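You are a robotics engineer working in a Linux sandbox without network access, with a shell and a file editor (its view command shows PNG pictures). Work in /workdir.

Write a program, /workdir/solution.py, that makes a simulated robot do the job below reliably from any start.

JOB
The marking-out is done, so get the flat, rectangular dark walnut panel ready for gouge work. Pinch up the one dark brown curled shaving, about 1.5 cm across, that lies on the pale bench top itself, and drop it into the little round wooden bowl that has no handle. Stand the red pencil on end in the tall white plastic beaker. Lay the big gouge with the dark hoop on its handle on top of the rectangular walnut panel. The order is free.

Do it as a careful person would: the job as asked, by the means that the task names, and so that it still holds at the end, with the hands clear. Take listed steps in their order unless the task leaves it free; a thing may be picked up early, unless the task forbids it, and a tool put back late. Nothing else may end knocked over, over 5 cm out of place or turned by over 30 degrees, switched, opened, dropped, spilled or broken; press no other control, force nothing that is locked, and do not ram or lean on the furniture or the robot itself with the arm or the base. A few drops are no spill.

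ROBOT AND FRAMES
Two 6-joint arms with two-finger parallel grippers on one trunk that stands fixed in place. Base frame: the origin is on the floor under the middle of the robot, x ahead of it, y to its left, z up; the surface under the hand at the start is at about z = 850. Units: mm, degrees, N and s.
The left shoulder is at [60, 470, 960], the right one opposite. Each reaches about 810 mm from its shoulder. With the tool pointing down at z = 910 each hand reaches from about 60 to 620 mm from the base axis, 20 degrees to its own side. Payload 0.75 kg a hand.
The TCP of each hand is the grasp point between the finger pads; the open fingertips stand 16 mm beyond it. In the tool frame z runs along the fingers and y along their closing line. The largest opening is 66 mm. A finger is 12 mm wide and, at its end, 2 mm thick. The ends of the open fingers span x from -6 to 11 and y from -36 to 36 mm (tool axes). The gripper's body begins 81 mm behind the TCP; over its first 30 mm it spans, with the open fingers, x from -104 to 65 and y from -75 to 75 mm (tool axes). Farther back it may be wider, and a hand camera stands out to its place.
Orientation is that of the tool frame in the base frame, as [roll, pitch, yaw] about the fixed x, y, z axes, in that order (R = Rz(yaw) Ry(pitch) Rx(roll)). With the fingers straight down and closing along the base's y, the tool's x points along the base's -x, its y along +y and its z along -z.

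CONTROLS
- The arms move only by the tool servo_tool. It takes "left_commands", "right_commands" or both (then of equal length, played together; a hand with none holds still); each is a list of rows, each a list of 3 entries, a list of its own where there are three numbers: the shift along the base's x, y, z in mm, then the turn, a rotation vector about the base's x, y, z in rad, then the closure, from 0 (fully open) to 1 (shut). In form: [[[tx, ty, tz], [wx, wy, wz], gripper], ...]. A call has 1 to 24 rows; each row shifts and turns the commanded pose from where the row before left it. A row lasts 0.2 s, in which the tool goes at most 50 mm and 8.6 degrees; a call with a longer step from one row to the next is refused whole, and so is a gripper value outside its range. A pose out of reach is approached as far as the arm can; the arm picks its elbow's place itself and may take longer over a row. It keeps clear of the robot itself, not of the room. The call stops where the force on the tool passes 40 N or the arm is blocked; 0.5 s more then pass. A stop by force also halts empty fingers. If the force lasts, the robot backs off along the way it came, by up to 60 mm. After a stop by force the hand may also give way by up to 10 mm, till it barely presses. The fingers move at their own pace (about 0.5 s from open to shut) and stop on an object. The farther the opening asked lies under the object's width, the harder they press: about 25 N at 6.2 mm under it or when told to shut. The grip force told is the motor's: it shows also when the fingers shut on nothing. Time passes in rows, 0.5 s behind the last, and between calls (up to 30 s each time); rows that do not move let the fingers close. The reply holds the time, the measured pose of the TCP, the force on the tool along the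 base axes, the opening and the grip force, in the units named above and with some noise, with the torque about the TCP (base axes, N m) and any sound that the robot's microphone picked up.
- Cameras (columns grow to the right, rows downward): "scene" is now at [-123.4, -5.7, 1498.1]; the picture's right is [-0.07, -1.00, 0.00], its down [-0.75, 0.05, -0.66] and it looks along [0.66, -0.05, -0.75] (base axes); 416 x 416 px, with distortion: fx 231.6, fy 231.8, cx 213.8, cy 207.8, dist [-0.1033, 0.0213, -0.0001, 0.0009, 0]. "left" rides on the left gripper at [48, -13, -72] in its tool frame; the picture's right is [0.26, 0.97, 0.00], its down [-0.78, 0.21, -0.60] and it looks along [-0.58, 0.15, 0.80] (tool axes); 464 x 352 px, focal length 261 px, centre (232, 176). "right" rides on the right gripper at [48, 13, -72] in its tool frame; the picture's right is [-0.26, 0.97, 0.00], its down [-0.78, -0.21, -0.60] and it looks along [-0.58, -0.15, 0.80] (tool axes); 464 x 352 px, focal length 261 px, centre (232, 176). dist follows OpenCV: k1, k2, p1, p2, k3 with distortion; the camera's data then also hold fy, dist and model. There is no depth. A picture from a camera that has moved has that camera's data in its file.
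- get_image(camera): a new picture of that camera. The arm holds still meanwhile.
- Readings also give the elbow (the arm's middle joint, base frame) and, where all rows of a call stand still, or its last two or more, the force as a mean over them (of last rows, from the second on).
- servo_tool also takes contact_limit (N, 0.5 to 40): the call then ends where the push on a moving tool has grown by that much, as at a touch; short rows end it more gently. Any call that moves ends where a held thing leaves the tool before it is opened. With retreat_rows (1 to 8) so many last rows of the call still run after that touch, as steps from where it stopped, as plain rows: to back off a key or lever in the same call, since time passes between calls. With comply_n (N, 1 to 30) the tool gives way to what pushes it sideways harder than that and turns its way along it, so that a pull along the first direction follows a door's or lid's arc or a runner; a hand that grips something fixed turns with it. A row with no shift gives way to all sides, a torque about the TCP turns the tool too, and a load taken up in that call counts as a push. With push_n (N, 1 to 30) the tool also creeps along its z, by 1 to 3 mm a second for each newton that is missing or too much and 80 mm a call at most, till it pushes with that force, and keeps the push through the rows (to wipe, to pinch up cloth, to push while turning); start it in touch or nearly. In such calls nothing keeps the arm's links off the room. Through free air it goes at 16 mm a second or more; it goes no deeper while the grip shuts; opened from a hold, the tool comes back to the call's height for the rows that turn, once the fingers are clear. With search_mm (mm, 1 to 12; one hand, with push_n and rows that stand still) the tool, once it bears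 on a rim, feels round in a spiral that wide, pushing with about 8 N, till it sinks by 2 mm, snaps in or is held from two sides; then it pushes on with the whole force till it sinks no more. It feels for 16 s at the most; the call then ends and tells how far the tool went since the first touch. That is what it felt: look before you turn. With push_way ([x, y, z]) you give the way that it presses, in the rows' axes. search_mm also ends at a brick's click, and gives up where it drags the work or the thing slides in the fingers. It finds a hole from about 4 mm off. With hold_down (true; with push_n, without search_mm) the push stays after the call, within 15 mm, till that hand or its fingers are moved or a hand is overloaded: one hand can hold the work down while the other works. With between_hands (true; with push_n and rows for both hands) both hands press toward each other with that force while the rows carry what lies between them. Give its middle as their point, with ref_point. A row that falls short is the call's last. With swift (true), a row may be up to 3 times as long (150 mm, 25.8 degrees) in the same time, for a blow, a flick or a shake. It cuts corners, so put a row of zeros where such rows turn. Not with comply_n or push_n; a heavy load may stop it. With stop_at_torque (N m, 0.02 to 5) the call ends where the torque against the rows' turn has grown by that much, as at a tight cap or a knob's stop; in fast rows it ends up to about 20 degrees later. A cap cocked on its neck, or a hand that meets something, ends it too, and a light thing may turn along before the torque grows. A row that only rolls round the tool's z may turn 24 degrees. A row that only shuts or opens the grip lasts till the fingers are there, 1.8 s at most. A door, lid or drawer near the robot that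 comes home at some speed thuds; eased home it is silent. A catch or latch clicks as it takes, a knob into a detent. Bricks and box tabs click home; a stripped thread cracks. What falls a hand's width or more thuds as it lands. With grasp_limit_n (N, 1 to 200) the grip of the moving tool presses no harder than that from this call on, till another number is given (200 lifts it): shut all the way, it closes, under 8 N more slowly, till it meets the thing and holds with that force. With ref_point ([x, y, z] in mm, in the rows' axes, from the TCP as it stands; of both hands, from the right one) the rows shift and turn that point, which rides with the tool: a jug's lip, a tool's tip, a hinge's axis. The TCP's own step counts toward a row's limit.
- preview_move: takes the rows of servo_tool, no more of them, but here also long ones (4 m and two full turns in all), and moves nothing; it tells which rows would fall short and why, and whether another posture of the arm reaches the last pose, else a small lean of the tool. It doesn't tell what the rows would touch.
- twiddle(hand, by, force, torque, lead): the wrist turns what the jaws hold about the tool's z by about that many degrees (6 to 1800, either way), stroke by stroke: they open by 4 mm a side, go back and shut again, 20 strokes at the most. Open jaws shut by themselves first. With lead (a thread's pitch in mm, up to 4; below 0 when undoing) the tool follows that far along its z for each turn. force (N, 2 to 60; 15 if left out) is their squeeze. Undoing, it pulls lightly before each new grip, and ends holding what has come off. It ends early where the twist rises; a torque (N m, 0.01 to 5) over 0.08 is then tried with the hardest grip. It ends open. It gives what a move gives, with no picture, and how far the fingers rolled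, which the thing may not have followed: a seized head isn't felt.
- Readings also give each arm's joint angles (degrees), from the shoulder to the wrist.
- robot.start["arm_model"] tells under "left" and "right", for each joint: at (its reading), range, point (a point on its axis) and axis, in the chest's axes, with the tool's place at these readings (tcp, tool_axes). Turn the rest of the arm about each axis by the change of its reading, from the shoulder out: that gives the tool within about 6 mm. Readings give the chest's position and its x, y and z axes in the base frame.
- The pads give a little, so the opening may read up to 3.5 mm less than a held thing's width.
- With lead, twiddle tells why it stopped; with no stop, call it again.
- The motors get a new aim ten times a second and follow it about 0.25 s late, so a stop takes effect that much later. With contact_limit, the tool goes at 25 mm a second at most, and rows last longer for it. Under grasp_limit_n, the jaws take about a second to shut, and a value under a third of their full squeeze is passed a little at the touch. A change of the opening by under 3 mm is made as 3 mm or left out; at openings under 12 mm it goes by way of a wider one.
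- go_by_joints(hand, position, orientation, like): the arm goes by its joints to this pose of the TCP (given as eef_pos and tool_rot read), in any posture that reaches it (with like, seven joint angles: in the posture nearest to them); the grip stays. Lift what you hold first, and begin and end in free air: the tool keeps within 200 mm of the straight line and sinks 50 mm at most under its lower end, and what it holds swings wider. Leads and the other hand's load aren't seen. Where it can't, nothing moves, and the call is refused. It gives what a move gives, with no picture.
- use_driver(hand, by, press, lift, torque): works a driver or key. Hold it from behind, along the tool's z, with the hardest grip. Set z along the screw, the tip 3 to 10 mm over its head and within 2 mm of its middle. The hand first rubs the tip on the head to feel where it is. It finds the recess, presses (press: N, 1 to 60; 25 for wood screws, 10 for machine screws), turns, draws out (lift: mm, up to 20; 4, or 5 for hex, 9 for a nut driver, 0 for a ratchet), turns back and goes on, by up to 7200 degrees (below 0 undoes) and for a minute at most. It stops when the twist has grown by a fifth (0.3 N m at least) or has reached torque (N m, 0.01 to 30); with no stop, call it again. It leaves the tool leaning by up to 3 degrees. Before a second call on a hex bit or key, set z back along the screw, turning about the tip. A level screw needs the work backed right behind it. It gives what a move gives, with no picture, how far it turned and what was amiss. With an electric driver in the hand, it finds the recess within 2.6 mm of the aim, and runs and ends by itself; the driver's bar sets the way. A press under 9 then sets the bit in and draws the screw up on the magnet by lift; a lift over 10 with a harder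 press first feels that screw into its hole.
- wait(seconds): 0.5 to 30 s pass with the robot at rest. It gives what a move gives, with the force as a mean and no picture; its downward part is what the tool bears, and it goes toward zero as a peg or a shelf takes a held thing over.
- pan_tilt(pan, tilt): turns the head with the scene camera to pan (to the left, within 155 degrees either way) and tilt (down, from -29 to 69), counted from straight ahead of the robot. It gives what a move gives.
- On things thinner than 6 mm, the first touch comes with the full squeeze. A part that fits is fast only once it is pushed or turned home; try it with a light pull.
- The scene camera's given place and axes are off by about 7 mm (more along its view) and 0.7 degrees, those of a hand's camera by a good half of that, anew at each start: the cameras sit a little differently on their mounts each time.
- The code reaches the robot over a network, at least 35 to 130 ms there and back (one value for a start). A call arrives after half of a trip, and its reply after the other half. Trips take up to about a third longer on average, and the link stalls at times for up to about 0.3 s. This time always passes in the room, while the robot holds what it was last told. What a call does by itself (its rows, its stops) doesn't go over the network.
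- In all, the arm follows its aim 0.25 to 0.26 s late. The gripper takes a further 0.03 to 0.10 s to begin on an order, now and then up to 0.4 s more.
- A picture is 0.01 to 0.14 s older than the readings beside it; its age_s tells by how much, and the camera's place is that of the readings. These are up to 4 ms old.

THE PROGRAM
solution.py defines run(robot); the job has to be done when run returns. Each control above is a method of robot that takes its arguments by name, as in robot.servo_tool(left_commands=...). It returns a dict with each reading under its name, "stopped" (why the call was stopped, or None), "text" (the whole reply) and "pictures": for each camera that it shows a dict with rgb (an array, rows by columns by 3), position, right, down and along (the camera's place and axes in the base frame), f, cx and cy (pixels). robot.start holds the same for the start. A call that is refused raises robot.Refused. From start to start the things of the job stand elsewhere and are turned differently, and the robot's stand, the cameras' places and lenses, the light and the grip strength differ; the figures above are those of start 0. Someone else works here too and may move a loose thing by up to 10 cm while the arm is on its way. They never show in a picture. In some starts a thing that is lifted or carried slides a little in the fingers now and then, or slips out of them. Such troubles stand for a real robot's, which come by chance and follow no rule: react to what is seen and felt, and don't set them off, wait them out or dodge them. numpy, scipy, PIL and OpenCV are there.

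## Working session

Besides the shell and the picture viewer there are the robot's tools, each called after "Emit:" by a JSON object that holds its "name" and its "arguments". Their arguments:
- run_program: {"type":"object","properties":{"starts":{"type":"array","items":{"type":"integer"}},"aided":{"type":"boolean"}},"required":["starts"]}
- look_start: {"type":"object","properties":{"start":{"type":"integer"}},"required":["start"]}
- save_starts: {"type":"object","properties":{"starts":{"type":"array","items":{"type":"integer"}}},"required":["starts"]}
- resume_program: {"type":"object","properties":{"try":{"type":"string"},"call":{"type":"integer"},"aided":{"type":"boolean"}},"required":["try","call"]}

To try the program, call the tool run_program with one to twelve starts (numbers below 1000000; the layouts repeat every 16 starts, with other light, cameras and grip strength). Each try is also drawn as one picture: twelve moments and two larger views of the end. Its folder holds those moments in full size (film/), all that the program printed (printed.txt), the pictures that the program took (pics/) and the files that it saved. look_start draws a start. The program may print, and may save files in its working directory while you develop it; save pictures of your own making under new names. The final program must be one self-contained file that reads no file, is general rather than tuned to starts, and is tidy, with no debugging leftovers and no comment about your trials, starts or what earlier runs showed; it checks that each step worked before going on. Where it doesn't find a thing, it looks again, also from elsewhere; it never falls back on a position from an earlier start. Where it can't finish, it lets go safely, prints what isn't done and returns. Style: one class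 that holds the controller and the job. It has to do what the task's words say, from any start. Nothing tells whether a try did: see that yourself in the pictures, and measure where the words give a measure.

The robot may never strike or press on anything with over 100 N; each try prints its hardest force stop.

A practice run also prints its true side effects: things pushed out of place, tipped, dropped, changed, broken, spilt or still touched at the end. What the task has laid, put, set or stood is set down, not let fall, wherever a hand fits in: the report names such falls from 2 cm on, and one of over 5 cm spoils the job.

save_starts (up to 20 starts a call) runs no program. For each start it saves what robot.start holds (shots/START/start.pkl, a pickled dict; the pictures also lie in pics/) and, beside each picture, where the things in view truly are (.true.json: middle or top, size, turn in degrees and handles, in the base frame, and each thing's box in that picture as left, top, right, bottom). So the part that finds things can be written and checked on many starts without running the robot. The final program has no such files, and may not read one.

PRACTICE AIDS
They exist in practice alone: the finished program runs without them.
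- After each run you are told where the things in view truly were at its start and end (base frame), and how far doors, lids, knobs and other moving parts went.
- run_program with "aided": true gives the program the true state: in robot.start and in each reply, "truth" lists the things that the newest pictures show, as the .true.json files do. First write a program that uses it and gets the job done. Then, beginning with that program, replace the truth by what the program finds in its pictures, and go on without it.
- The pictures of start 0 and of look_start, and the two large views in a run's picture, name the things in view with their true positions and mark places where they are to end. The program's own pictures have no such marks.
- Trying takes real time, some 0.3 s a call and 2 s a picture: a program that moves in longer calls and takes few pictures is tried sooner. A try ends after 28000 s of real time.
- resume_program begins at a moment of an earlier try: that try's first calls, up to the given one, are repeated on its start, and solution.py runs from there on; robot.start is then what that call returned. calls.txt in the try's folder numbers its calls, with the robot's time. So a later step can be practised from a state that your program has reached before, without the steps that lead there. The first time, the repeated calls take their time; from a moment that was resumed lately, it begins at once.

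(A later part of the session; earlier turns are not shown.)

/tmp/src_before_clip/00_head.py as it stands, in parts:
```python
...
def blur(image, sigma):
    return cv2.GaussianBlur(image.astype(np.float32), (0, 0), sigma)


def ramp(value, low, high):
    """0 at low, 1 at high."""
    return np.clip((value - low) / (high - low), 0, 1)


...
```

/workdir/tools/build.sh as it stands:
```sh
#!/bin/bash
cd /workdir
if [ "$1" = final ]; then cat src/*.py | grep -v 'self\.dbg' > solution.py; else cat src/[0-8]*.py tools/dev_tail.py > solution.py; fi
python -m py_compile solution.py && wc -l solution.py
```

```bash
cd /workdir && cat src/40_see* src/50_plan*
```

```text
    # ------------------------------------------------------------------ finding things

    def colours(self, view):
        """How well each pixel fits each of the things' colours, from 0 to 1."""
        light, red, yellow = np.moveaxis(view.tones, -1, 0)
        cool = -(red + yellow)
        size = int(12 * view.focal[0] / np.linalg.norm(self.aim_point(view) - view.position)) * 2 + 3
        narrow = cv2.morphologyEx(red, cv2.MORPH_TOPHAT, np.ones((size, size), np.uint8))
        bluish = ramp(cool, 0.14, 0.26) * ramp(light, -0.8, -0.5)
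        return {
            "walnut": ramp(red, 0.06, 0.13) * ramp(light, -0.15, -0.35) * ramp(yellow, 0.25, 0.15),
            "amber": ramp(yellow, 0.1, 0.27) * ramp(red, 0.05, 0.15),
            "steel": ramp(cool - 0.1 * light, 0.0, 0.12) * ramp(light, -0.2, -0.45),
            "red": ramp(np.minimum(narrow, red + 0.04 - yellow), 0.02, 0.1) * ramp(light, -1.7, -1.4),
            "dark": ramp(light, -0.6, -1.05),
            "hollow": ramp(light, -0.5, -0.85) * ramp(red, 0.01, 0.06) * ramp(yellow, 0.2, 0.14),
            "bluish": bluish,
            "white": np.maximum(bluish, ramp(blur(view.rgb[..., 0], 0.6), 232, 244) * ramp(view.rgb[..., 2], 235, 250) / 2)}

    def match(self, view, colours, patches, centre, reach, yaws, step):
        """Slides and turns a pattern over a view; gives the best fit, place and yaw, and the share seen."""
        size = int(max(np.hypot(abs(x) + a, abs(y) + b) + r for _, _, x, y, a, b, r in patches) / step) + 1
        half = (np.ceil(np.asarray(reach) / step) + size) * step
        maps = {}
        for name in {patch[0] for patch in patches}:
            drawn, shown, points = self.plan_view(view, colours[name.split()[-1]], centre, half, step)
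            maps[name] = (-2 * drawn if name.startswith("not") else 2 * drawn - 1) * shown
        inner = np.s_[size:-size, size:-size]
        grid = np.dstack(np.meshgrid(*[np.arange(-size, size + 1) * step] * 2))
        best = None
        for yaw in yaws:
            u, v = np.moveaxis(grid @ turn(2, yaw)[:2, :2], -1, 0)
            kernels = dict.fromkeys(maps, 0)
            for name, weight, x, y, half_x, half_y, rounding in patches:
                edge = box_distance(u - x, v - y, half_x, half_y) - rounding
                kernels[name] += weight * ramp(edge, step / 2, -step / 2).astype(np.float32)
            body = sum(kernel for name, kernel in kernels.items() if not name.startswith("not"))
            fit = sum(cv2.filter2D(maps[name], -1, kernels[name]) for name in maps)[inner] / body.sum()
            row, col = np.unravel_index(fit.argmax(), fit.shape)
            if best is None or fit[row, col] > best.fit:
                seen = (shown[row:row + 2 * size + 1, col:col + 2 * size + 1] * body).sum() / body.sum()
                best = Record(fit=fit[row, col], place=points[inner][row, col], yaw=yaw, seen=seen)
        return best

    def locate(self, view, name, near=None, reach=130, floor=BENCH, least_seen=0.6):
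        """Where a view shows a thing (its place on the floor it stands on, and its yaw), or None."""
        height, angles, patches = LOOKS[name]
        colours = self.colours(view)
        centre, reach = (WORK_CENTRE, WORK_HALF) if near is None else (near[:2], reach)
        found = self.match(view, colours, patches, np.append(centre, floor + height), reach,
                           np.multiply(angles, DEG), 3.0)
        yaws = found.yaw + (np.linspace(-4, 4, 11) * DEG if len(angles) > 1 else np.zeros(1))
        found = self.match(view, colours, patches, found.place, 7, yaws, 1.0)
        found.place[2] = floor
        self.dbg_found = found
        return found if found.seen > least_seen and found.fit > LEAST_FIT[name] * found.seen else None

    def locate_shavings(self, view):
        """Small, longish, dark brown things on the bench, each with how much it is like the shaving."""
        step, rim = 0.7, 11
        tones, shown, points = self.plan_view(view, view.tones, self.aim_point(view) + 2 * UP, 210, step)
        light = tones[..., 0]
        ground = cv2.medianBlur(np.uint8(ramp(light, -2, 0.55) * 255), 25) / 100 - 2
        depth = ground - light
        bare = shown & (abs(depth) < 0.27) & (ground > -0.95) & (abs(tones[..., 1] + tones[..., 2]) < 0.2)
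        count, labels, stats, _ = cv2.connectedComponentsWithStats(np.uint8((depth > 0.27) & shown))
        found = []
        for label in range(1, count):
            left, top, width, height, area = stats[label]
            if not 10 < area * step ** 2 < 220 or min(left, top) < rim:
                continue
            window = np.s_[top - rim:top + height + rim, left - rim:left + width + rim]
            blob = labels[window] == label
            away = cv2.distanceTransform(np.uint8(~blob), cv2.DIST_L2, 3)
            alone = bare[window][(away > 3) & (away < rim)].mean()
            darkness = np.percentile(depth[window][blob], 85)
            core = blob & (depth[window] > darkness / 2)
            spots = points[window][core]
            spread, directions = np.linalg.eigh(np.cov(spots[:, :2].T))
            width, length = np.sqrt(12 * abs(spread))
            redness = np.median(tones[window][core, 1]) - np.median(tones[window][away > 3, 1])
            fit = (ramp(alone, 0.75, 0.98) ** 2 * ramp(darkness, 0.25, 0.5) * ramp(width, 10, 5)
                   * ramp(redness, 0, 0.05) * ramp(redness, 0.35, 0.2) * ramp(length, 5, 11) * ramp(length, 26, 20)
                   * ramp(self.gaps(spots.mean(axis=0), ("shaving",)), -12, 4))
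            if fit > 0.15 and shown[window][away < 4].all() and spots[:, 0].max() < CLUTTER_FRONT + 20:
                found.append(Record(place=np.append(spots.mean(axis=0)[:2], BENCH),
                                    yaw=np.arctan2(*directions[::-1, 1]), fit=fit))
        return sorted(found, key=lambda thing: -thing.fit)

    def shows_shaving_in_bowl(self, view):
        """Whether a thin streak that is redder and less yellow than the wood lies in the bowl."""
        step, centre = 0.4, self.things["bowl"].place + SOLIDS["bowl"][3] * UP
        tones, shown, points = self.plan_view(view, view.tones, centre, 32, step)
        inside = shown & (np.linalg.norm(points - centre, axis=-1) < 23)
        hue = blur(tones[..., 1] - tones[..., 2], 1.5)
        disc = cv2.getStructuringElement(cv2.MORPH_ELLIPSE, (15, 15))
        streak = cv2.morphologyEx(np.where(inside, hue, hue.max()), cv2.MORPH_TOPHAT, disc) * inside
        streak *= np.minimum(np.exp(tones[..., 0] - np.percentile(tones[inside, 0], 75)), 1)
        _, labels = cv2.connectedComponents(np.uint8(streak > 0.045))
        self.dbg("  streak %.2f" % (np.bincount(labels.ravel(), (streak * (labels > 0)).ravel()).max() * step ** 2))
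        return np.bincount(labels.ravel(), (streak * (labels > 0)).ravel()).max() * step ** 2 > 0.6

    def shows_pencil_in_beaker(self, view):
        """Whether something red shows within the beaker's rim."""
        centre = self.things["beaker"].place + SOLIDS["beaker"][3] * UP
        tones, shown, points = self.plan_view(view, view.tones, centre, 44, 1.0)
        inside = shown & (np.linalg.norm(points - centre, axis=-1) < 41)
        redness = tones[..., 1] - np.median(tones[inside, 1])
        self.dbg("  beaker red %s" % [int((inside & (redness > t) & (tones[..., 0] < -0.25)).sum()) for t in (0.1, 0.15, 0.2, 0.3, 0.4)])
        return (inside & (redness > 0.2) & (tones[..., 0] < -0.25)).sum() > 25

    def locate_held_pencil(self, view, arm):
        """The held pencil's balls, swung round the pinch to where the head's view shows them."""
        foot, top = self.pencil_ends(arm.load)
        way = (foot - top) / np.linalg.norm(foot - top)
        pinch = top + way * ((TIP - top) @ way)
        swing, aside = choices(np.arange(-70, 71, 1.5) * DEG, np.arange(-20, 21, 2))
        ways = turn(1, swing) @ way
        starts = pinch + aside[:, None] * np.cross(ways, [0, 1, 0])
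        points = starts[:, None] + np.linspace(25, 115, 24)[:, None] * ways[:, None]
        position, axes = self.pose(arm)
        offset = self.offsets.get("beaker", self.scene_shift)
        red, shown = self.sample(view, self.colours(view)["red"], position - offset + points @ axes.T)
        fit = ((red - 0.4) * shown).mean(axis=1) / 0.6 - abs(swing) / 5
        self.dbg("  held pencil fit %.2f swing %.1f aside %.0f" % (fit.max(), swing[fit.argmax()] / DEG, aside[fit.argmax()]))
        spin = turn(1, swing[fit.argmax()] if fit.max() > 0.2 else 0)
        return pinch + (arm.load.balls[:, :3] - pinch) @ spin.T
    # ------------------------------------------------------------------ planning

    def balls(self, arm, joints, opening, load=None):
        """Centres and radii of balls that cover the fingers, the hand, the arm and its load."""
        position, axes, elbow, wrist = self.forward(arm, joints)
        outline = self.finger_outlines(opening + 4, 62)
        share = np.linspace(0, 1, 6)[:, None, None, None]
        fingers = (outline[:, 1:3] + share * (outline[:, [0, 3]] - outline[:, 1:3])).reshape(-1, 3)
        roots = [[15, side * (opening / 2 + 18), -60, 18] for side in (-1, 1)]
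        carried = np.zeros((0, 4)) if load is None else load.balls
        local = np.vstack([np.column_stack([fingers, np.full(FINGER_BALLS, 2.0)]), roots, HAND_BALLS, carried])
        hand = position[..., None, :] + local[:, :3] @ np.swapaxes(axes, -1, -2)
        share = np.linspace(0, 0.85, 7)[:, None]
        links = [elbow[..., None, :] + share * (end - elbow)[..., None, :] for end in (wrist, arm.shoulder)]
        return np.concatenate([hand] + links, axis=-2), np.concatenate([local[:, 3], np.full(14, 34.0)])

    def gaps(self, points, ignore=()):
        """How far points lie from the things, and from the clutter behind them."""
        def distance(level_gap, top):
            over = points[..., 2] - top
            inside = np.minimum(np.maximum(level_gap, over), 0)
            return np.hypot(np.maximum(level_gap, 0), np.maximum(over, 0)) + inside

        far = CLUTTER_FRONT
        for thing in self.things.values():
            far = np.maximum(far, thing.place[0] + 65 - np.maximum(abs(points[..., 1] - thing.place[1]) - 170, 0))
        gap = distance(far - points[..., 0], BENCH + CLUTTER_HEIGHT)
        for name, thing in self.things.items():
            if name not in ignore:
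                half_x, half_y, rounding, top = SOLIDS[name]
                x, y, _ = np.moveaxis((points - thing.place) @ turn(2, thing.yaw), -1, 0)
                level_gap = box_distance(x, y, half_x, half_y) - rounding
                if "inside " + name in ignore:
                    level_gap = abs(level_gap + 1.5) - 1.5
                gap = np.minimum(gap, distance(level_gap, thing.place[2] + top))
        return gap

    def clearance(self, arm, joints, opening, load=None, ignore=()):
        """How far an arm keeps from everything. Ignoring "bench" lets only its fingers go there."""
        centres, radii = self.balls(arm, joints, opening, load)
        height = centres[..., 2] - BENCH
        if "bench" in ignore:
            height[..., :FINGER_BALLS] = np.inf
        other_arm = centres[..., 1] * np.sign(arm.shoulder[1]) + PARK[1] - 90
        things = self.gaps(centres, ignore + ((load.name,) if load else ()))
        return (np.minimum.reduce([height, other_arm, things]) - radii).min(axis=-1)

    @staticmethod
    def strain(arm, joints):
        """A cost for awkward postures; infinite for those that the arm cannot hold."""
        margin = np.minimum(joints - arm.limits[0], arm.limits[1] - joints).min(axis=-1) / DEG
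        bend, wrist = (joints[..., 2] - arm.kink) / DEG, joints[..., 4] / DEG
        cost = ramp(margin, 20, 0) ** 2 + 3 * ramp(bend, 45, 15) ** 2 + 2 * ramp(wrist, 45, 15) ** 2
        return np.where((margin > 4) & (bend > 16) & (wrist > 16), cost, np.inf)

    def cost(self, arm, position, axes, opening, least, load=None, ignore=()):
        """What poses cost in strain and nearness; infinite where the clearance is under least."""
        joints = self.inverse(arm, position, axes)
        cost = self.strain(arm, joints)
        fine = np.isfinite(cost)
        gap = self.clearance(arm, joints[fine], opening, load, ignore)
        cost[fine] += np.where(gap >= least, 3 * ramp(gap, least + 22, least) ** 2, np.inf)
        return cost

    def route(self, arm, goal):
        """Postures that lead to the goal by straight joint moves, well clear of everything."""
        def gaps(joints):
            return self.clearance(arm, joints, arm.opening, arm.load)

        ends = np.array([self.joints(arm), goal])
        tightest = gaps(ends).min()
        if gaps(np.linspace(*ends, 60)).min() >= min(35, tightest - 2):
            return [goal]
        position, axes = self.forward(arm, ends)[:2]
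        nodes = [ends]
        for rise, back in product((30, 70, 140, 220), (0, 0.6)):
            inward = (arm.shoulder - position) * [1, 1, 0]
            inward *= back * rise / np.linalg.norm(inward, axis=1, keepdims=True)
            nodes.append(self.inverse(arm, position + rise * UP + inward, axes))
        spare = ends[0] + self.random.random((300, 1)) * (ends[1] - ends[0])
        spare += self.random.normal(size=(300, 6)) * np.array([15, 20, 20, 20, 20, 20]) * DEG
        nodes = np.vstack(nodes + [spare])
        fine = np.isfinite(self.strain(arm, nodes)) & (gaps(nodes) > min(35, tightest))
        fine[:2] = True
        nodes = nodes[fine][:40]
        costs = np.zeros((len(nodes),) * 2)
        for i, node in enumerate(nodes[:-1]):
            gap = gaps(np.linspace(node, nodes[i + 1:], 36))
            length = np.linalg.norm((nodes[i + 1:] - node) * [3, 3, 2, 1, 1, 0.5], axis=1) + 0.15
            costs[i, i + 1:] = np.where(gap.min(axis=0) >= min(12, tightest - 2),
                                        length * (1 + 30 * (ramp(gap, 35, 0) ** 2).mean(axis=0)), 0)
        total, before = dijkstra(costs, directed=False, indices=0, return_predecessors=True)
        if np.isinf(total[1]):
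            raise RuntimeError("no clear way for the %s arm" % arm.name)
        way = [1]
        while before[way[0]] > 0:
            way.insert(0, before[way[0]])
        return nodes[way]

    def plan_look(self, arm, target, distance, slant=None):
        """A posture whose camera shows the target; slant asks for a yaw (from outward) and a pitch."""
        outward = np.arctan2(*(target - arm.shoulder)[1::-1])
        yaw, pitch, roll, further = choices(np.arange(-165, 180, 15) * DEG, np.arange(-30, 36, 10) * DEG,
                                            np.array([-15, 0, 15]) * DEG, [0, 40, 90, 150])
        axes = tool_axes(outward + yaw, pitch, roll)
        shut = arm.opening < WIDEST - 10
        sight = axes @ arm.lens_axes @ [0, -0.42 if shut else -0.27, 1]
        sight /= np.linalg.norm(sight, axis=1, keepdims=True)
        position = target - sight * (distance + further)[:, None] - axes @ arm.lens
        cost = self.cost(arm, position, axes, arm.opening, 25 if arm.tips is not None else 55, arm.load)
        cost += further / 60 + 4 * abs(roll)
        if slant:
            cost += 3 * abs(yaw - slant[0] * DEG) + 8 * abs(pitch - slant[1] * DEG)
        else:
            moved = np.nan_to_num(self.inverse(arm, position, axes) - self.joints(arm))
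            cost += 12 * (1 + sight[:, 2]) + 0.4 * np.linalg.norm(moved, axis=1)
        best = cost.argmin()
        return self.inverse(arm, position[best], axes[best]) if np.isfinite(cost[best]) else None

    def pick_cost(self, arm, name, position, axes, opening):
        """What it costs to hover over these grasps with open fingers, take hold and lift."""
        own = ("bench", name) + (("panel",) if self.things[name].place[2] > BENCH else ())
        return (self.cost(arm, position, axes, opening, -2 if name == "gouge" else 3, ignore=own)
                + self.cost(arm, position - HOVER * axes[..., 2], axes, WIDEST, 4, ignore=own) / 2
                + self.cost(arm, position + LIFT * UP, axes, opening, 4, ignore=own) / 2)

    @staticmethod
    def cheapest(cost, position, axes, **more):
        best = cost.argmin()
        return Record(cost=cost[best], position=position[best], axes=axes[best],
                      **{key: value[best] for key, value in more.items()})

    @staticmethod
    def straddle(thing, along, axis_height, axes, opening):
        """TCPs from which fingers that reach down to a long thing's floor close on its axis,
        and how deep between the fingers the axis then lies."""
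        sag = abs(axes[:, 2, 1]) * (opening / 2 + 2) + abs(axes[:, 2, 0]) * TIP_HALF_WIDTH
        depth = (axis_height - sag) / -axes[:, 2, 2]
        point = thing.place + np.multiply.outer(along, heading(thing.yaw)) + axis_height * UP
        return point - axes @ TIP + axes[..., 2] * depth[:, None], depth

    @staticmethod
    def as_load(name, thing, position, axes):
        """A thing as it lies, in the frame of the tool that takes it."""
        half, _, radius, top = SOLIDS[name]
        points = thing.place + top / 2 * UP + np.linspace(-half, half, 11)[:, None] * heading(thing.yaw)
        return Record(name=name, balls=np.column_stack([(points - position) @ axes, np.full(11, radius)]),
                      foot=(thing.place - position) @ axes, axes=turn(2, -thing.yaw) @ axes)

    def laying(self, arm, load, places, yaws):
        """The poses that lay a load at these places, the same side up as before, and their costs."""
        axes = turn(2, yaws) @ load.axes
        position = places - axes @ load.foot
        own = ("bench", load.name) + (("panel",) if np.max(places[..., 2]) > BENCH else ())
        cost = (self.cost(arm, position, axes, OPENINGS[load.name], 8, ignore=own)
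                + self.cost(arm, position + LIFT * UP, axes, OPENINGS[load.name], 10, load) / 2
                + self.cost(arm, position - HOVER * axes[..., 2], axes, OPENINGS[load.name], 8, ignore=own) / 2)
        return cost, position, axes

    def plan_shaving_grasp(self, arm, shaving):
        flip, skew, pitch = choices([0, np.pi], np.arange(-90, 90, 15) * DEG, np.arange(-20, 21, 10) * DEG)
        axes = tool_axes(shaving.yaw + flip + skew, pitch)
        position = self.straddle(shaving, 0, 2, axes, 0)[0]
        cost = self.pick_cost(arm, "shaving", position, axes, OPENINGS["shaving"]) + 5 * abs(skew) + 8 * abs(pitch)
        cost += 0.3 * abs(np.nan_to_num(self.inverse(arm, position, axes)[:, 5]))
        return self.cheapest(cost, position, axes)

    def plan_drop(self, arm):
        """The pose with the fingertips in the bowl's mouth."""
        bowl = self.things["bowl"].place
        yaw, pitch = choices(np.arange(-90, 91, 15) * DEG, np.arange(-30, 11, 10) * DEG)
        axes = tool_axes(np.arctan2(*(bowl - arm.shoulder)[1::-1]) + yaw, pitch)
        position = bowl + DROP_HEIGHT * UP - axes @ TIP
        cost = (self.cost(arm, position, axes, RELEASE, 4, ignore=("inside bowl", "shaving", "bench"))
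                + self.cost(arm, position + LIFT * UP, axes, RELEASE, 10, ignore=("shaving",)))
        return self.cheapest(cost + 0.5 * abs(yaw) + 6 * abs(pitch), position, axes)

    @staticmethod
    def pencil_ends(load):
        """The held pencil's ends in the tool frame, the one that is farther from the fingers first."""
        return sorted(load.balls[[0, -1], :3], key=lambda end: -np.linalg.norm(end))

    def plan_insertion(self, arm, load):
        """The pose that stands the held pencil on the beaker's floor, side-on to the head's camera."""
        foot, top = self.pencil_ends(load)
        angle = np.arctan2(*(foot - top)[::2])
        yaw, lean = choices(np.arange(0, 360, 10) * DEG, np.array([4, 7, 10]) * DEG)
        axes = tool_axes(yaw, lean - angle)
        position = self.things["beaker"].place + PENCIL_FOOT * UP - axes @ foot
        cost = (self.cost(arm, position, axes, RELEASE, 3, ignore=("inside beaker", "pencil"))
                + self.cost(arm, position + OVER_RIM * UP, axes, 8, 12, load))
        sight = position + OVER_RIM * UP - self.robot.start["pictures"]["scene"]["position"]
        cost += 3 * ramp(abs((sight * axes[..., 1]).sum(axis=1)) / np.linalg.norm(sight, axis=1), 0.6, 0.35)
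        return self.cheapest(cost, position, axes)

    def plan_pencil_grasp(self, arm, pencil, insertions=None):
        """A slanting grasp near one end, from which the pencil can be stood in the beaker."""
        insertions = {} if insertions is None else insertions
        end, pitch = choices([1, -1], np.array([25, 30, 35, 40, 45]) * DEG)
        axes = tool_axes(pencil.yaw + np.pi * (end < 0), pitch)
        position = self.straddle(pencil, end * PENCIL_GRIP, 4, axes, 0)[0]
        cost = self.pick_cost(arm, "pencil", position, axes, OPENINGS["pencil"]) + 5 * abs(pitch - 33 * DEG)
        for i in np.flatnonzero(np.isfinite(cost)):
            if (arm.name, pitch[i]) not in insertions:
                load = self.as_load("pencil", pencil, position[i], axes[i])
                insertions[arm.name, pitch[i]] = self.plan_insertion(arm, load).cost
            cost[i] += insertions[arm.name, pitch[i]]
        return self.cheapest(cost, position, axes)

    def plan_middle_grasp(self, arm, pencil):
        """An upright grasp, to move the pencil on the bench."""
        flip, pitch, roll, along = choices([0, np.pi], np.arange(-40, 41, 10) * DEG,
                                           np.array([-8, 0, 8]) * DEG, np.arange(-60, 61, 20))
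        axes = tool_axes(pencil.yaw + flip, pitch, roll)
        position = self.straddle(pencil, along, 4, axes, OPENINGS["pencil"])[0]
        cost = self.pick_cost(arm, "pencil", position, axes, OPENINGS["pencil"])
        cost += 3 * abs(pitch) + 20 * abs(roll) + abs(along) / 40
        cost += 0.3 * abs(np.nan_to_num(self.inverse(arm, position, axes)[:, 5]))
        return self.cheapest(cost, position, axes)

    def plan_better_place(self, arm, load, view):
        """The pose that lays the pencil on bare bench where it can be taken by its end."""
        pencil = self.things["pencil"]
        x, y, yaws = choices(np.arange(0, 161, 40), np.arange(-240, 241, 40), np.arange(-90, 91, 15) * DEG)
        places, yaws = np.column_stack([pencil.place[0] + x - 40, pencil.place[1] + y, 0 * x + BENCH]), yaws + pencil.yaw
        line = places[:, None] + np.linspace(-100, 100, 21)[:, None] * heading(yaws)[:, None]
        nearest = pencil.place[0] - 100 * abs(np.cos(pencil.yaw))
        light, shown = self.sample(view, view.tones[..., 0], line - self.scene_shift)
        bare = (shown & (light > -0.45)).mean(axis=1) > 0.9
        cost, position, axes = self.laying(arm, load, places, yaws)
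        cost += np.linalg.norm(places - pencil.place, axis=1) / 100 + abs(yaws - pencil.yaw) / 2
        cost += 4 * ramp(self.gaps(line, ("pencil", "bench")).min(axis=1), 45, 12) ** 2
        cost[~bare | (line[..., 0].min(axis=1) < nearest) | (self.gaps(line, ("pencil", "bench")).min(axis=1) < 12)] = np.inf
        total, insertions = np.full(len(cost), np.inf), {}
        for i in np.argsort(cost)[:np.isfinite(cost).sum()]:
            if cost[i] > total.min():
                break
            there = Record(place=places[i], yaw=yaws[i])
            total[i] = cost[i] + 2 * min(self.plan_pencil_grasp(a, there, insertions).cost for a in self.arms.values())
        return self.cheapest(total, position, axes, place=places, yaw=yaws)

    def plan_laying(self, arm, load):
        """The pose that lays the held gouge along the panel."""
        panel = self.things["panel"]
        flip, skew, aside = choices([0, np.pi], np.arange(-30, 31, 10) * DEG, [0, -15, 15])
        places = panel.place + SOLIDS["panel"][3] * UP + aside[:, None] * heading(panel.yaw + np.pi / 2)
        yaws = panel.yaw + flip + skew
        cost, position, axes = self.laying(arm, load, places, yaws)
        cost += 2 * skew ** 2 + abs(aside) / 10 + 0.2 * abs(wrap(yaws - self.things["gouge"].yaw))
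        return self.cheapest(cost, position, axes, place=places, yaw=yaws)

    def plan_gouge_grasp(self, arm, gouge):
        """A grasp round the handle near the balance point, slanting no more than the reach needs."""
        flip, pitch, roll, along = choices([0, np.pi], np.arange(-45, 46, 5) * DEG,
                                           np.arange(-30, 31, 5) * DEG, GOUGE_GRIP - np.arange(-24, 61, 12))
        axes = tool_axes(gouge.yaw + flip, pitch, roll)
        position, depth = self.straddle(gouge, along, HANDLE_AXIS, axes, OPENINGS["gouge"])
        cost = self.pick_cost(arm, "gouge", position, axes, OPENINGS["gouge"]) + 4 * ramp(depth, 12, 0) ** 2
        cost += 2 * pitch ** 2 + 2 * np.minimum(pitch, 0) ** 2 + 8 * roll ** 2 + abs(GOUGE_GRIP - along) / 12
        total = np.full(len(cost), np.inf)
        for i in np.argsort(cost):
            if cost[i] >= total.min():
                break
            total[i] = cost[i] + self.plan_laying(arm, self.as_load("gouge", gouge, position[i], axes[i])).cost
        return self.cheapest(total, position, axes)
```

```bash
cd /workdir && cat src/60_move* src/70_world*
```

```text
    # ------------------------------------------------------------------ moving

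    def send(self, arm, rows):
        """Plays rows of shifts and turns. A stop ends the present attempt."""
        for first in range(0, len(rows), 24):
            commands = [[list(shift), list(spin), arm.closure] for shift, spin in rows[first:first + 24]]
            self.reading = self.robot.servo_tool(**{arm.name + "_commands": commands})
            stopped = self.reading["stopped"]
            for each in self.arms.values():
                each.opening = self.reading[each.name + "_width"]
                if stopped and (each is arm or each.name + " hand" in stopped):
                    each.command = self.read_pose(each.name)
            if stopped:
                raise RuntimeError(stopped)

    def grip(self, arm, opening):
        arm.closure = 1 - opening / WIDEST
        self.send(arm, [((0, 0, 0), (0, 0, 0))] * 3)

    def command(self, arm, postures, may_reverse=True):
        """Commands each posture in turn, leading every joint by its lag in the way that it moves;
        gives by how much each joint then falls short."""
        rows, last = [], self.joints(arm)
        for posture in postures:
            moving = (abs(posture - last) > 0.4 * JOINT_PLAY) & may_reverse
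            arm.rising, last = np.where(moving, posture > last, arm.rising), np.where(moving, posture, last)
            aim = posture + np.where(arm.rising, arm.lags[1], arm.lags[0])
            position, axes = self.forward(arm, aim - arm.errors[:6])[:2]
            shift, spin = position - arm.command[0], Rotation.from_matrix(axes @ arm.command[1].T).as_rotvec()
            count = int(max(np.linalg.norm(shift) / 49, np.linalg.norm(spin) / (8.4 * DEG))) + 1
            rows += [((shift / count).tolist(), (spin / count).tolist())] * count
            arm.command = position, axes
        self.send(arm, rows)
        return postures[-1] - self.joints(arm)

    def glide(self, arm, path, pace):
        """Follows a path of postures through free air with a soft start and end, and learns the lags."""
        if np.isnan(path).any():
            raise RuntimeError("the way leads out of the %s arm's reach" % arm.name)
        position, axes = self.forward(arm, path)[:2]
        spin = Rotation.from_matrix(axes[1:] @ np.swapaxes(axes[:-1], 1, 2)).magnitude()
        spin = np.maximum(spin, 0.7 * abs(np.diff(path, axis=0)).max(axis=1))
        steps = np.maximum(np.linalg.norm(np.diff(position, axis=0), axis=1), 5 * spin / DEG) / pace
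        along = np.append(0, np.cumsum(steps + 1e-6))
        calls = int(along[-1] / 14) + 1
        share = np.linspace(0, 1, int(1.5 * along[-1] / calls) + 3)[1:]
        for call in range(calls):
            due = (call + share ** 2 * (3 - 2 * share)) / calls * along[-1]
            rose = arm.rising
            short = self.command(arm, np.column_stack([np.interp(due, along, q) for q in path.T]))
            arm.lags += np.clip(short, -DEG, DEG) * [~(arm.rising & ~rose), ~(rose & ~arm.rising)]
            arm.lags.sort(axis=0)

    def straight_path(self, arm, position, axes):
        here, turned = self.pose(arm)
        share = np.linspace(0, 1, 40)[:, None]
        spins = Rotation.from_rotvec(share * Rotation.from_matrix(axes @ turned.T).as_rotvec())
        return self.inverse(arm, here + share * (position - here), spins.as_matrix() @ turned)

    def shift(self, arm, position, axes, pace=CAREFUL):
        """Moves the tool in a straight line; gives by how much the fingertips miss their place."""
        self.glide(arm, self.straight_path(arm, position, axes), pace)
        here, turned = self.pose(arm)
        self.dbg("  shift miss %s" % (position - here + (axes - turned) @ TIP))
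        return np.linalg.norm(position - here + (axes - turned) @ TIP)

    def travel(self, arm, goal, pace=FAST):
        """Takes an arm to a posture, with the other arm out of its way."""
        for other in self.arms.values():
            if other is not arm:
                self.park(other)
        self.follow_route(arm, goal, pace)

    def follow_route(self, arm, goal, pace=FAST):
        for posture in self.route(arm, goal):
            self.glide(arm, np.linspace(self.joints(arm), posture, 30), pace)

    @staticmethod
    def parking_place(arm):
        return PARK * [1, np.sign(arm.shoulder[1]), 1]

    def park(self, arm):
        if np.linalg.norm(self.pose(arm)[0] - self.parking_place(arm)) > 40:
            self.follow_route(arm, self.inverse(arm, self.parking_place(arm), FINGERS_DOWN))

    def home(self, arm):
        """Sends an arm by its joints to its parking place, from which its commands are then counted."""
        self.reading = self.robot.go_by_joints(
            hand=arm.name, position=self.parking_place(arm).tolist(), orientation=[180, 0, 180],
            like=self.reading[arm.name + "_joint angles"])
        arm.command = self.parking_place(arm), FINGERS_DOWN

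    def touch_down(self, arm, position, axes, above=6.0, beyond=7.0):
        """Lowers the tool in small steps from above a pose until it meets something, then eases off."""
        for _ in range(3):
            self.shift(arm, position + (above + 12) * UP, axes, SLOW)
            if self.shift(arm, position + above * UP, axes, CREEP) < 3.5:
                break
        levels = [self.pose(arm)[0][2] - position[2]]
        for level in np.arange(above, -beyond, -STEP) - STEP:
            self.command(arm, [self.inverse(arm, position + level * UP, axes)], may_reverse=False)
            levels.append(self.pose(arm)[0][2] - position[2])
            self.dbg("  step %.1f at %.1f F %s xy %s" % (level, levels[-1], self.reading[arm.name + "_wrist_force"], (self.pose(arm)[0]-position)[:2].round(1)))
            stalled = len(levels) > 2 and levels[-3] - levels[-1] < STEP and levels[-2] - levels[-1] < STEP / 3
            if stalled and levels[-1] - level > TOUCH_LAG * (1 + 3 * ramp(levels[-1], 1.5, 5.5)):
                self.command(arm, [self.inverse(arm, position + (levels[-1] + EASE) * UP, axes)], may_reverse=False)
                self.dbg("  eased %.1f F %s xy %s" % (self.pose(arm)[0][2] - position[2] - levels[-1], self.reading[arm.name + "_wrist_force"], (self.pose(arm)[0]-position)[:2].round(1)))
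                return True
        return False

    # ------------------------------------------------------------------ keeping track of things

    @staticmethod
    def apart(name, one, other):
        """How far a thing has shifted and turned between two sightings, as a length."""
        spin = wrap(one.yaw - other.yaw, 2 * np.pi if name == "gouge" else np.pi)
        return np.linalg.norm((one.place - other.place)[:2]) + abs(spin) * max(SOLIDS[name][0] / 2, 25)

    def forget(self, name):
        self.from_head.pop(name, None)
        return self.things.pop(name, None)

    def survey(self, names=None):
        """Looks from the head where things are, or whether the known ones have moved; names those it sees."""
        view, seen = self.scene_view(), []
        for name in names or [name for name in LOOKS if name in self.things]:
            old, last = self.things.get(name), self.from_head.get(name)
            offset = self.offsets.get(name, self.scene_shift)
            found = (self.locate(view, name, old.place - offset, 150, old.place[2], least_seen=0.45) if old
                     else self.locate(view, name))
            self.dbg("  head %s %s" % (name, self.dbg_found))
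            if not found:
                continue
            seen.append(name)
            moved = self.apart(name, found, last) if last else np.inf
            if moved < 5 and old.by_hand and found.seen > 0.8:
                self.offsets[name] = (old.place - found.place) * [1, 1, 0]
                self.align_head(np.median(list(self.offsets.values()), axis=0))
            elif moved > 5 + 60 * (1 - found.seen):
                self.from_head[name] = found
                still = old and self.locate(view, name, old.place - offset, 3, old.place[2], least_seen=0.3)
                if not still or still.fit < found.fit - 0.05:
                    self.dbg("  NEW PLACE %s" % name)
                    self.things[name] = Record(place=found.place + offset, yaw=found.yaw, by_hand=False)
        return seen

    def align_head(self, shift):
        """Corrects the places that only the head has given by what the hands have found."""
        for name, thing in self.things.items():
            if not thing.by_hand and name not in self.offsets:
                thing.place = thing.place + shift - self.scene_shift
        self.scene_shift = shift

    def over_panel(self, points):
        """How far inside the panel's edge these points lie, seen from above."""
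        panel = self.things["panel"]
        x, y, _ = np.moveaxis((points - panel.place) @ turn(2, panel.yaw), -1, 0)
        return -box_distance(x, y, *SOLIDS["panel"][:2])

    def floor_under(self, gouge):
        """The height of the handle's underside, for a gouge that may lie partly on the panel."""
        along = np.linspace(-110, 110, 45)
        borne = along[self.over_panel(gouge.place + along[:, None] * heading(gouge.yaw)) > 0]
        if not len(borne):
            return BENCH
        edge = np.clip(GOUGE_BALANCE, borne[0], borne[-1])
        low_end = 110 * np.sign(GOUGE_BALANCE - edge)
        return BENCH + SOLIDS["panel"][3] * ((low_end - GOUGE_GRIP) / (low_end - edge) if low_end else 1)

    def sight(self, arm, name, reach=130, least_seen=0.6, likeness=0.0):
        """Takes a picture from the hand and notes where it shows a thing; gives the view if it does."""
        view, old = self.hand_view(arm), self.things.get(name)
        if name == "shaving":
            found = next((thing for thing in self.locate_shavings(view)
                          if thing.fit > likeness and (not old or self.apart(name, thing, old) < reach)), None)
        else:
            near = old.place if old else self.aim_point(view)
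            floor = near[2]
            found = self.locate(view, name, near, reach, floor, least_seen)
        if found and name == "gouge" and "panel" in self.things and abs(self.floor_under(found) - floor) > 3:
            found = self.locate(view, name, found.place, 25, self.floor_under(found), least_seen)
        self.dbg("  hand %s %s" % (name, found or (name != "shaving" and ("NOT", self.dbg_found))))
        if found:
            self.things[name] = Record(place=found.place, yaw=found.yaw, by_hand=True)
            if not self.offsets and name in self.from_head and self.apart(name, found, self.from_head[name]) < 45:
                self.align_head((found.place - self.from_head[name].place) * [1, 1, 0])
        return found and view

    def look_at(self, arm, target, distance=LOOK_DISTANCE, slant=None):
        """Points the hand's camera at a place, if the arm can."""
        posture = self.plan_look(arm, target, distance, slant)
        if posture is not None:
            self.travel(arm, posture)
        return posture is not None

    def calibrate(self, arm):
        """Learns an arm's errors from views of a free part of the bench from several sides."""
        if arm.tips is not None:
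            return
        target = np.array([400, 0.8 * arm.shoulder[1], BENCH])
        spots = target + np.column_stack(choices([0, -40, 40], np.arange(-350, 351, 50), [0]))
        target = spots[np.argmax(np.minimum(self.gaps(spots), 110) - 0.15 * np.linalg.norm(spots - target, axis=1))]
        views = []
        for slant in ((0, 15), (70, 15), (0, -20), (-70, 15)):
            if self.look_at(arm, target, slant=slant):
                views.append(self.hand_view(arm))
        if len(views) < 3:
            raise RuntimeError("the %s arm finds no room to calibrate itself" % arm.name)
        self.find_fingertips(arm, views)
        for view in views:
            self.correct_view(view)
            self.learn_from(view, search=30)
        self.dbg("  cal %s target %s ties %d errors %s" % (arm.name, target, len(arm.ties), np.r_[arm.errors[:6] / DEG, arm.errors[6:9]]))

    def nearest_arm(self, place):
        return min(self.arms.values(), key=lambda arm: np.linalg.norm(place - arm.shoulder))

    def search(self, name):
        """Looks for a thing afresh: from the head, then all over the bench with the hands' cameras."""
        old = self.forget(name)
        if name in LOOKS:
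            for arm in self.arms.values():
                self.park(arm)
            if self.survey([name]) and (not old or self.apart(name, self.things[name], old) > 30):
                return
            self.forget(name)
        landmark = old or self.things.get("bowl")
        first = landmark.place if landmark else np.append(WORK_CENTRE, BENCH)
        spots = np.column_stack(choices([330, 500], np.arange(-420, 421, 140), [BENCH]))
        spots = sorted(spots, key=lambda spot: np.linalg.norm(spot - first))
        for (yaw, likeness), spot in product(((0, 0.6), (60, 0.3)), [first] * bool(old) + spots):
            arm = self.nearest_arm(spot)
            self.calibrate(arm)
            if self.look_at(arm, spot + SOLIDS[name][3] * UP, slant=(yaw, 15)):
                if self.sight(arm, name, likeness=likeness):
                    return
        raise LookupError("the %s is not to be found" % name)

    def find(self, name):
        """Where a thing is, as far as is known."""
        if name not in self.things:
            self.search(name)
        return self.things[name]

    def measure(self, arm, name, distance=LOOK_DISTANCE, first_slant=None):
        """Finds a thing exactly with this hand's camera; gives a view that looks right at it."""
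        self.calibrate(arm)
        for slant in (first_slant, (0, 15), (60, 15), (-60, 15)):
            for _ in range(3):
                aimed = self.find(name).place
                view = self.look_at(arm, aimed + SOLIDS[name][3] * UP, distance, slant) and self.sight(arm, name)
                if not view:
                    break
                if np.linalg.norm(self.things[name].place - aimed) < 35:
                    return view
            self.search(name)
        raise RuntimeError("the %s hand cannot see the %s" % (arm.name, name))
```

```bash
cd /workdir && cat src/80_job* src/90_tail*; cat tools/dev_tail.py
```

```text
    # ------------------------------------------------------------------ handling things

    def best_arm(self, name, plan):
        """The arm that can best take a thing, and what that costs."""
        costs = {key: plan(arm, self.find(name)).cost for key, arm in self.arms.items()}
        if np.isinf(min(costs.values())):
            return self.nearest_arm(self.find(name).place), np.inf
        return self.arms[min(costs, key=costs.get)], min(costs.values())

    def holds(self, arm):
        low, high = WIDTHS[arm.load.name]
        return low < arm.opening < high and self.reading[arm.name + "_finger_force"] > 1.5

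    def check_hold(self, arm):
        if not self.holds(arm):
            raise RuntimeError("the %s is not in the fingers" % arm.load.name)

    def pick(self, arm, name, plan):
        """Hovers over a thing until it is seen to lie where it was expected, then takes it and lifts it."""
        for _ in range(4):
            planned = self.things[name]
            grasp = plan(arm, planned)
            if np.isinf(grasp.cost):
                raise RuntimeError("the %s hand cannot take the %s" % (arm.name, name))
            self.travel(arm, self.inverse(arm, grasp.position - HOVER * grasp.axes[:, 2], grasp.axes))
            if self.sight(arm, name, 20, least_seen=0.25) and self.apart(name, self.things[name], planned) < 14:
                break
            self.measure(arm, name)
        else:
            raise RuntimeError("the %s is never where it was seen" % name)
        thing = self.things[name]
        spin = turn(2, wrap(thing.yaw - planned.yaw, np.pi))
        position, axes = thing.place + spin @ (grasp.position - planned.place), spin @ grasp.axes
        self.grip(arm, OPENINGS[name])
        to_panel_top = BENCH + SOLIDS["panel"][3] - thing.place[2] if thing.place[2] > BENCH else 0
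        self.touch_down(arm, position, axes, above=6 + max(to_panel_top, 0))
        self.grip(arm, PINCHES[name])
        self.dbg("  gripped %s width %.1f force %s off %s F %s" % (name, arm.opening, self.reading[arm.name + "_finger_force"], self.pose(arm)[0] - position, self.reading[arm.name + "_wrist_force"]))
        arm.load = self.as_load(name, thing, *self.pose(arm))
        self.handled.add(name)
        self.placed.discard(name)
        self.check_hold(arm)
        self.shift(arm, position + LIFT * UP, axes, SLOW)
        self.check_hold(arm)

    def carry(self, arm, position, axes):
        """Takes the load to a pose: straight, and so no higher than need be, where the way is clear."""
        path = self.straight_path(arm, position, axes)
        if np.isfinite(self.strain(arm, path)).all() and self.clearance(arm, path, arm.opening, arm.load).min() > 12:
            self.glide(arm, path, CAREFUL)
        else:
            self.travel(arm, path[-1], CAREFUL)
        self.check_hold(arm)

    def let_go(self, arm, opening, way):
        """Opens the fingers a little, draws back along way, and opens them fully."""
        self.grip(arm, opening)
        arm.load = None
        position, axes = self.pose(arm)
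        self.shift(arm, position + way, axes, SLOW)
        self.grip(arm, WIDEST)

    def lay_down(self, arm, plan):
        """Lowers the load from above its planned place until it rests there."""
        name = arm.load.name
        self.touch_down(arm, plan.position, plan.axes, above=10, beyond=12)
        self.check_hold(arm)
        self.things[name] = Record(place=plan.place, yaw=plan.yaw, by_hand=True)
        self.from_head.pop(name, None)
        self.let_go(arm, OPENINGS[name], -HOVER * plan.axes[:, 2])

    def put_back(self, arm):
        """Lays the load where it was taken."""
        thing = self.things[arm.load.name]
        axes = turn(2, thing.yaw) @ arm.load.axes
        position = thing.place - axes @ arm.load.foot
        self.carry(arm, position + LIFT * UP, axes)
        self.lay_down(arm, Record(position=position, axes=axes, place=thing.place, yaw=thing.yaw))

    def rise_clear(self, arm):
        """Lifts the hand straight up, as far as it takes to be clear of everything."""
        position, axes = self.pose(arm)
        line = position + np.arange(0, 221, 10)[:, None] * UP
        joints = self.inverse(arm, line, np.broadcast_to(axes, (len(line), 3, 3)))
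        gap = np.nan_to_num(self.clearance(arm, joints, arm.opening, arm.load), nan=-np.inf)
        best = np.minimum(gap, 25).argmax()
        if best:
            self.shift(arm, line[best], axes, SLOW)

    def note_fall(self, arm):
        """Expects a lost load on the bench, under where it was held."""
        position, axes = self.pose(arm)
        thing = self.things[arm.load.name]
        thing.place = np.append((position + axes @ arm.load.balls[:, :3].mean(axis=0))[:2], BENCH)
        self.from_head.pop(arm.load.name, None)
        arm.load = None

    def recover(self):
        """After a failed attempt: backs off, sets down whatever is held and takes the hands away."""
        for arm in self.arms.values():
            if arm.load and not self.holds(arm):
                self.note_fall(arm)
                self.grip(arm, min(max(RELEASE, arm.opening + 10), WIDEST))
            self.rise_clear(arm)
            if arm.load:
                self.put_back(arm)
            self.grip(arm, WIDEST)
            self.park(arm)
        for arm in self.arms.values():
            self.home(arm)
        self.survey()

    # ------------------------------------------------------------------ the job

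    def shaving_is_in_bowl(self):
        """It is if it shows there, or if it was let go there and has not come to lie beside the bowl."""
        arm = self.nearest_arm(self.find("bowl").place)
        for slant in (None, (60, -10), (-60, -10)):
            view = self.measure(arm, "bowl", CLOSE_LOOK, slant)
            if "shaving" not in self.handled:
                return False
            if self.shows_shaving_in_bowl(view):
                return True
            for stray in self.locate_shavings(view):
                if stray.fit > 0.6:
                    self.things["shaving"] = Record(place=stray.place, yaw=stray.yaw, by_hand=True)
                    return False
        return "shaving" in self.placed

    def put_shaving_in_bowl(self):
        arm, _ = self.best_arm("shaving", self.plan_shaving_grasp)
        self.measure(arm, "shaving")
        self.survey()
        self.pick(arm, "shaving", self.plan_shaving_grasp)
        for _ in range(4):
            planned, drop = self.things["bowl"], self.plan_drop(arm)
            if np.isinf(drop.cost):
                break
            self.carry(arm, drop.position + 80 * UP, drop.axes)
            if self.sight(arm, "bowl") and self.apart("bowl", self.things["bowl"], planned) < 15:
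                position = drop.position + self.things["bowl"].place - planned.place
                self.shift(arm, position + 20 * UP, drop.axes)
                self.shift(arm, position, drop.axes, CREEP)
                self.check_hold(arm)
                self.let_go(arm, RELEASE, LIFT * UP)
                self.forget("shaving")
                self.placed.add("shaving")
                return
            self.measure(arm, "bowl")
        raise RuntimeError("the bowl cannot be reached")

    def pencil_is_in_beaker(self):
        arm = self.nearest_arm(self.find("beaker").place)
        return self.shows_pencil_in_beaker(self.measure(arm, "beaker"))

    def move_pencil(self):
        """Turns and shifts the pencil on the bench, to where its end can be taken."""
        arm, _ = self.best_arm("pencil", self.plan_middle_grasp)
        self.park(arm)
        view = self.scene_view()
        self.measure(arm, "pencil")
        self.pick(arm, "pencil", self.plan_middle_grasp)
        plan = self.plan_better_place(arm, arm.load, view)
        if np.isinf(plan.cost):
            raise RuntimeError("there is no better place for the pencil")
        self.carry(arm, plan.position + LIFT * UP, plan.axes)
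        self.lay_down(arm, plan)

    def stand_pencil_in_beaker(self):
        self.measure(self.best_arm("pencil", self.plan_pencil_grasp)[0], "pencil")
        self.survey()
        if self.best_arm("pencil", self.plan_pencil_grasp)[1] > 5.2:
            self.move_pencil()
            self.measure(self.best_arm("pencil", self.plan_pencil_grasp)[0], "pencil")
        arm, _ = self.best_arm("pencil", self.plan_pencil_grasp)
        self.pick(arm, "pencil", self.plan_pencil_grasp)
        for _ in range(5):
            planned, plan = self.things["beaker"], self.plan_insertion(arm, arm.load)
            if np.isinf(plan.cost):
                break
            self.carry(arm, plan.position + OVER_RIM * UP, plan.axes)
            balls = self.locate_held_pencil(self.scene_view(), arm)
            if np.linalg.norm(balls - arm.load.balls[:, :3], axis=1).max() > 9:
                arm.load.balls[:, :3] = balls
            elif not self.survey(["beaker"]) or not self.things["beaker"].by_hand:
                self.measure(arm, "beaker")
            elif self.things["beaker"] is planned:
                self.shift(arm, plan.position + 60 * UP, plan.axes)
                self.touch_down(arm, plan.position, plan.axes, above=10, beyond=7)
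                self.check_hold(arm)
                self.let_go(arm, RELEASE, LIFT * UP - 15 * plan.axes[:, 2])
                self.forget("pencil")
                return
        raise RuntimeError("the pencil cannot be brought over the beaker")

    def gouge_is_on_panel(self):
        """One that has fallen there counts only if it cannot be taken up and laid down properly."""
        arm, _ = self.best_arm("gouge", self.plan_gouge_grasp)
        self.measure(arm, "panel")
        self.measure(arm, "gouge")
        gouge = self.things["gouge"]
        inside = self.over_panel(gouge.place + np.outer([-65, 0, 55], heading(gouge.yaw))).min() > 8
        return inside and ("gouge" in self.placed or np.isinf(self.best_arm("gouge", self.plan_gouge_grasp)[1]))

    def lay_gouge_on_panel(self):
        arm, _ = self.best_arm("gouge", self.plan_gouge_grasp)
        self.calibrate(arm)
        self.survey()
        self.pick(arm, "gouge", self.plan_gouge_grasp)
        for _ in range(4):
            planned, plan = self.things["panel"], self.plan_laying(arm, arm.load)
            if np.isinf(plan.cost):
                break
            self.carry(arm, plan.position + 35 * UP, plan.axes)
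            self.survey(["panel"])
            if self.apart("panel", self.things["panel"], planned) < 15:
                self.lay_down(arm, plan)
                self.placed.add("gouge")
                return
        raise RuntimeError("the gouge cannot be brought over the panel")

    def attempt(self, is_done, do):
        """Does a step until it is seen to be done; tells whether it is."""
        for tried in range(ATTEMPTS + 1):
            try:
                self.dbg("== %s %d" % (do.__name__, tried))
                if is_done():
                    return True
                if tried < ATTEMPTS:
                    do()
            except self.failures as trouble:
                print("A step failed:", trouble)
                self.troubles += 1
                self.make_safe()
                if isinstance(trouble, LookupError):
                    break
        return False

    def make_safe(self):
        """Recovers; if that fails again and again, opens the fingers where they are."""
        for _ in range(3):
            try:
                return self.recover()
            except self.failures as trouble:
                print("Backing off failed:", trouble)
        for arm in self.arms.values():
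            arm.load, arm.closure = None, 0.0
            self.reading = self.robot.servo_tool(**{arm.name + "_commands": [[[0, 0, 0], [0, 0, 0], 0]] * 3})

    def set_up(self):
        """Takes the arms out of the head's view and has a first look at the bench."""
        for arm in self.arms.values():
            self.home(arm)
        self.reading = self.robot.pan_tilt(pan=0, tilt=48)
        self.survey(LOOKS)

    def run(self):
        self.set_up()
        steps = {"the shaving is not in the bowl": (self.shaving_is_in_bowl, self.put_shaving_in_bowl),
                 "the pencil is not in the beaker": (self.pencil_is_in_beaker, self.stand_pencil_in_beaker),
                 "the gouge is not on the panel": (self.gouge_is_on_panel, self.lay_gouge_on_panel)}
        undone = [words for words, step in steps.items() if not self.attempt(*step)]
        if self.troubles:                    # a mishap may have undone an earlier step
            undone = [words for words, step in steps.items() if not self.attempt(*step)]
        self.make_safe()
        print("Not done: " + "; ".join(undone) if undone else "All done.")


def run(robot):
    BenchJob(robot).run()


import pickle, time, traceback, re, builtins
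LOG = open("log.txt", "w")
def print(*a): builtins.print(*a); builtins.print("PRINT", *a, file=LOG)
np.set_printoptions(precision=1, suppress=True, linewidth=220)
class Spy:
    def __init__(s, robot): s.r = robot; s.n = 0; s.truth = {}; s.pics = 0; s.calls = []
    def __getattr__(s, k):
        a = getattr(s.r, k)
        if k in ("start", "Refused"): return a
        def f(**kw):
            r = a(**kw); s.n += 1
            if k == "get_image": s.pics += 1
            else: s.calls.append((s.n, k, kw, {q: v for q, v in r.items() if q not in ("pictures", "truth")}))
            if r.get("stopped"): LOG.write("   STOP %s\n" % {q: v for q, v in r.items() if "force" in q or "width" in q or "pos" in q})
            for t in r.get("truth") or []: s.truth[t["name"]] = t
            return r
        return f
TRUE = {'panel': 'walnut panel', 'gouge': 'hooped carving gouge', 'pencil': 'pencil', 'bowl': 'small wooden bowl', 'beaker': 'white plastic beaker', 'shaving': 'curled shaving'}
class Dev(BenchJob):
    saved = []
    def dbg(s, text):
        text = re.sub(r"np\.float\d+|namespace|array", "", text); text = re.sub(r"(\.\d\d)\d+", r"\1", text)
        LOG.write("[%d p%d t%.0f] %s\n" % (s.robot.n, s.robot.pics, s.reading["time_s"], text)); LOG.flush()
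    def keep(s, v):
        d = dict(vars(v)); a = d.pop("arm"); d.pop("tones"); d["rgb"] = d["rgb"].astype(np.uint8); d["hand"] = a and a.name
        d["things"] = {k: dict(vars(t)) for k, t in s.things.items()}; d["truth"] = dict(s.robot.truth); d["n"] = s.robot.n; d["pic"] = s.robot.pics
        d["arms"] = {k: dict(errors=a.errors.copy(), pose=s.pose(a), opening=a.opening, load=a.load and dict(vars(a.load)), cal=a.tips is not None) for k, a in s.arms.items()}
        d["shift"] = s.scene_shift.copy(); d["offsets"] = dict(s.offsets)
        s.saved.append(d); return v
    def hand_view(s, arm): return s.keep(super().hand_view(arm))
    def scene_view(s): return s.keep(super().scene_view())
    def sight(s, arm, name, *a, **k):
        r = super().sight(arm, name, *a, **k); t = s.robot.truth.get(TRUE[name])
        if r and t: s.dbg("      vs truth %s %s %.1f z %s" % (name, s.things[name].place[:2] - t["centre"][:2], wrap(s.things[name].yaw - t["yaw"] * DEG, np.pi) / DEG, t["foot_top_z"]))
        return r
def run(robot):
    job = Dev(Spy(robot))
    try: job.run()
    except Exception: print(traceback.format_exc())
    finally:
        print("calls", job.robot.n, "pics", job.robot.pics, "time", job.reading["time_s"], "cpu %.0f" % time.process_time())
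        pickle.dump(dict(views=job.saved, start=robot.start, calls=job.robot.calls), open("log.pkl", "wb"))
```

```bash
cd /workdir && python - <<'EOF'
import re
p='src/40_see.py'
s=open(p).read()
s=s.replace('''        bluish = ramp(cool, 0.14, 0.26) * ramp(light, -0.8, -0.5)
''','''        bluish = ramp(cool, 0.14, 0.26) * ramp(light, -0.8, -0.5)
        glaring = ramp(blur(view.rgb[..., 0], 0.6), 232, 244) * ramp(view.rgb[..., 2], 235, 250)
''')
s=s.replace('''np.maximum(bluish, ramp(blur(view.rgb[..., 0], 0.6), 232, 244) * ramp(view.rgb[..., 2], 235, 250) / 2)}''','''np.maximum(bluish, glaring / 2)}''')
open(p,'w').write(s)
EOF
tools/build.sh; awk 'length>115 && !/self.dbg/ {print FILENAME": "FNR": "length}' src/*.py; cat tools/sum.py
```

```text
1399 solution.py
src/50_plan.py: 225: 121
src/50_plan.py: 233: 125
src/50_plan.py: 239: 119
src/60_move.py: 106: 116
src/70_world.py: 92: 116
src/80_job.py: 49: 117
import sys,glob,re
for d in sorted(glob.glob('runs/%s_*'%sys.argv[1]),key=lambda d:int(d.split('start')[1])):
    L=open(d+'/log.txt').read().splitlines(); o=[]
    for l in L:
        m=re.match(r'\[(\d+) p(\d+) t(\d+)\] *(.*)',l); t=m.group(4) if m else l; p='p'+m.group(2) if m else ''
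        if t.startswith('=='): o.append('|'+t.split()[1].split('_')[1][:4]+t.split()[2])
        elif t.startswith('gripped'): o.append('w'+t.split()[3]+'z'+t.split('off')[1].split(']')[0].split()[-1])
        elif t.startswith('streak'): 
            x='s'+t.split()[1]
            if o[-1]!=x: o.append(x)
        elif t.startswith('held pencil'): o.append('held(%s,%s,%s)'%tuple(t.split()[3::2]))
        elif t.startswith('beaker red'): o.append('red'+t.split()[4].strip(','))
        elif t.startswith('NEW PLACE') and m.group(2)!='1': o.append('NEW-'+t.split()[2]+'@'+p)
        elif "'NOT'" in t: o.append('NOT-'+t.split()[1]+'@'+p)
        elif t.startswith('PRINT'): o.append('<'+re.sub(r'A step failed: |stopped in row \d+ |; the commanded.*|pics .*','',t[6:])[:70]+'>')
        elif 'Error' in t: o.append(t)
    print(d[5:],' '.join(o))
```

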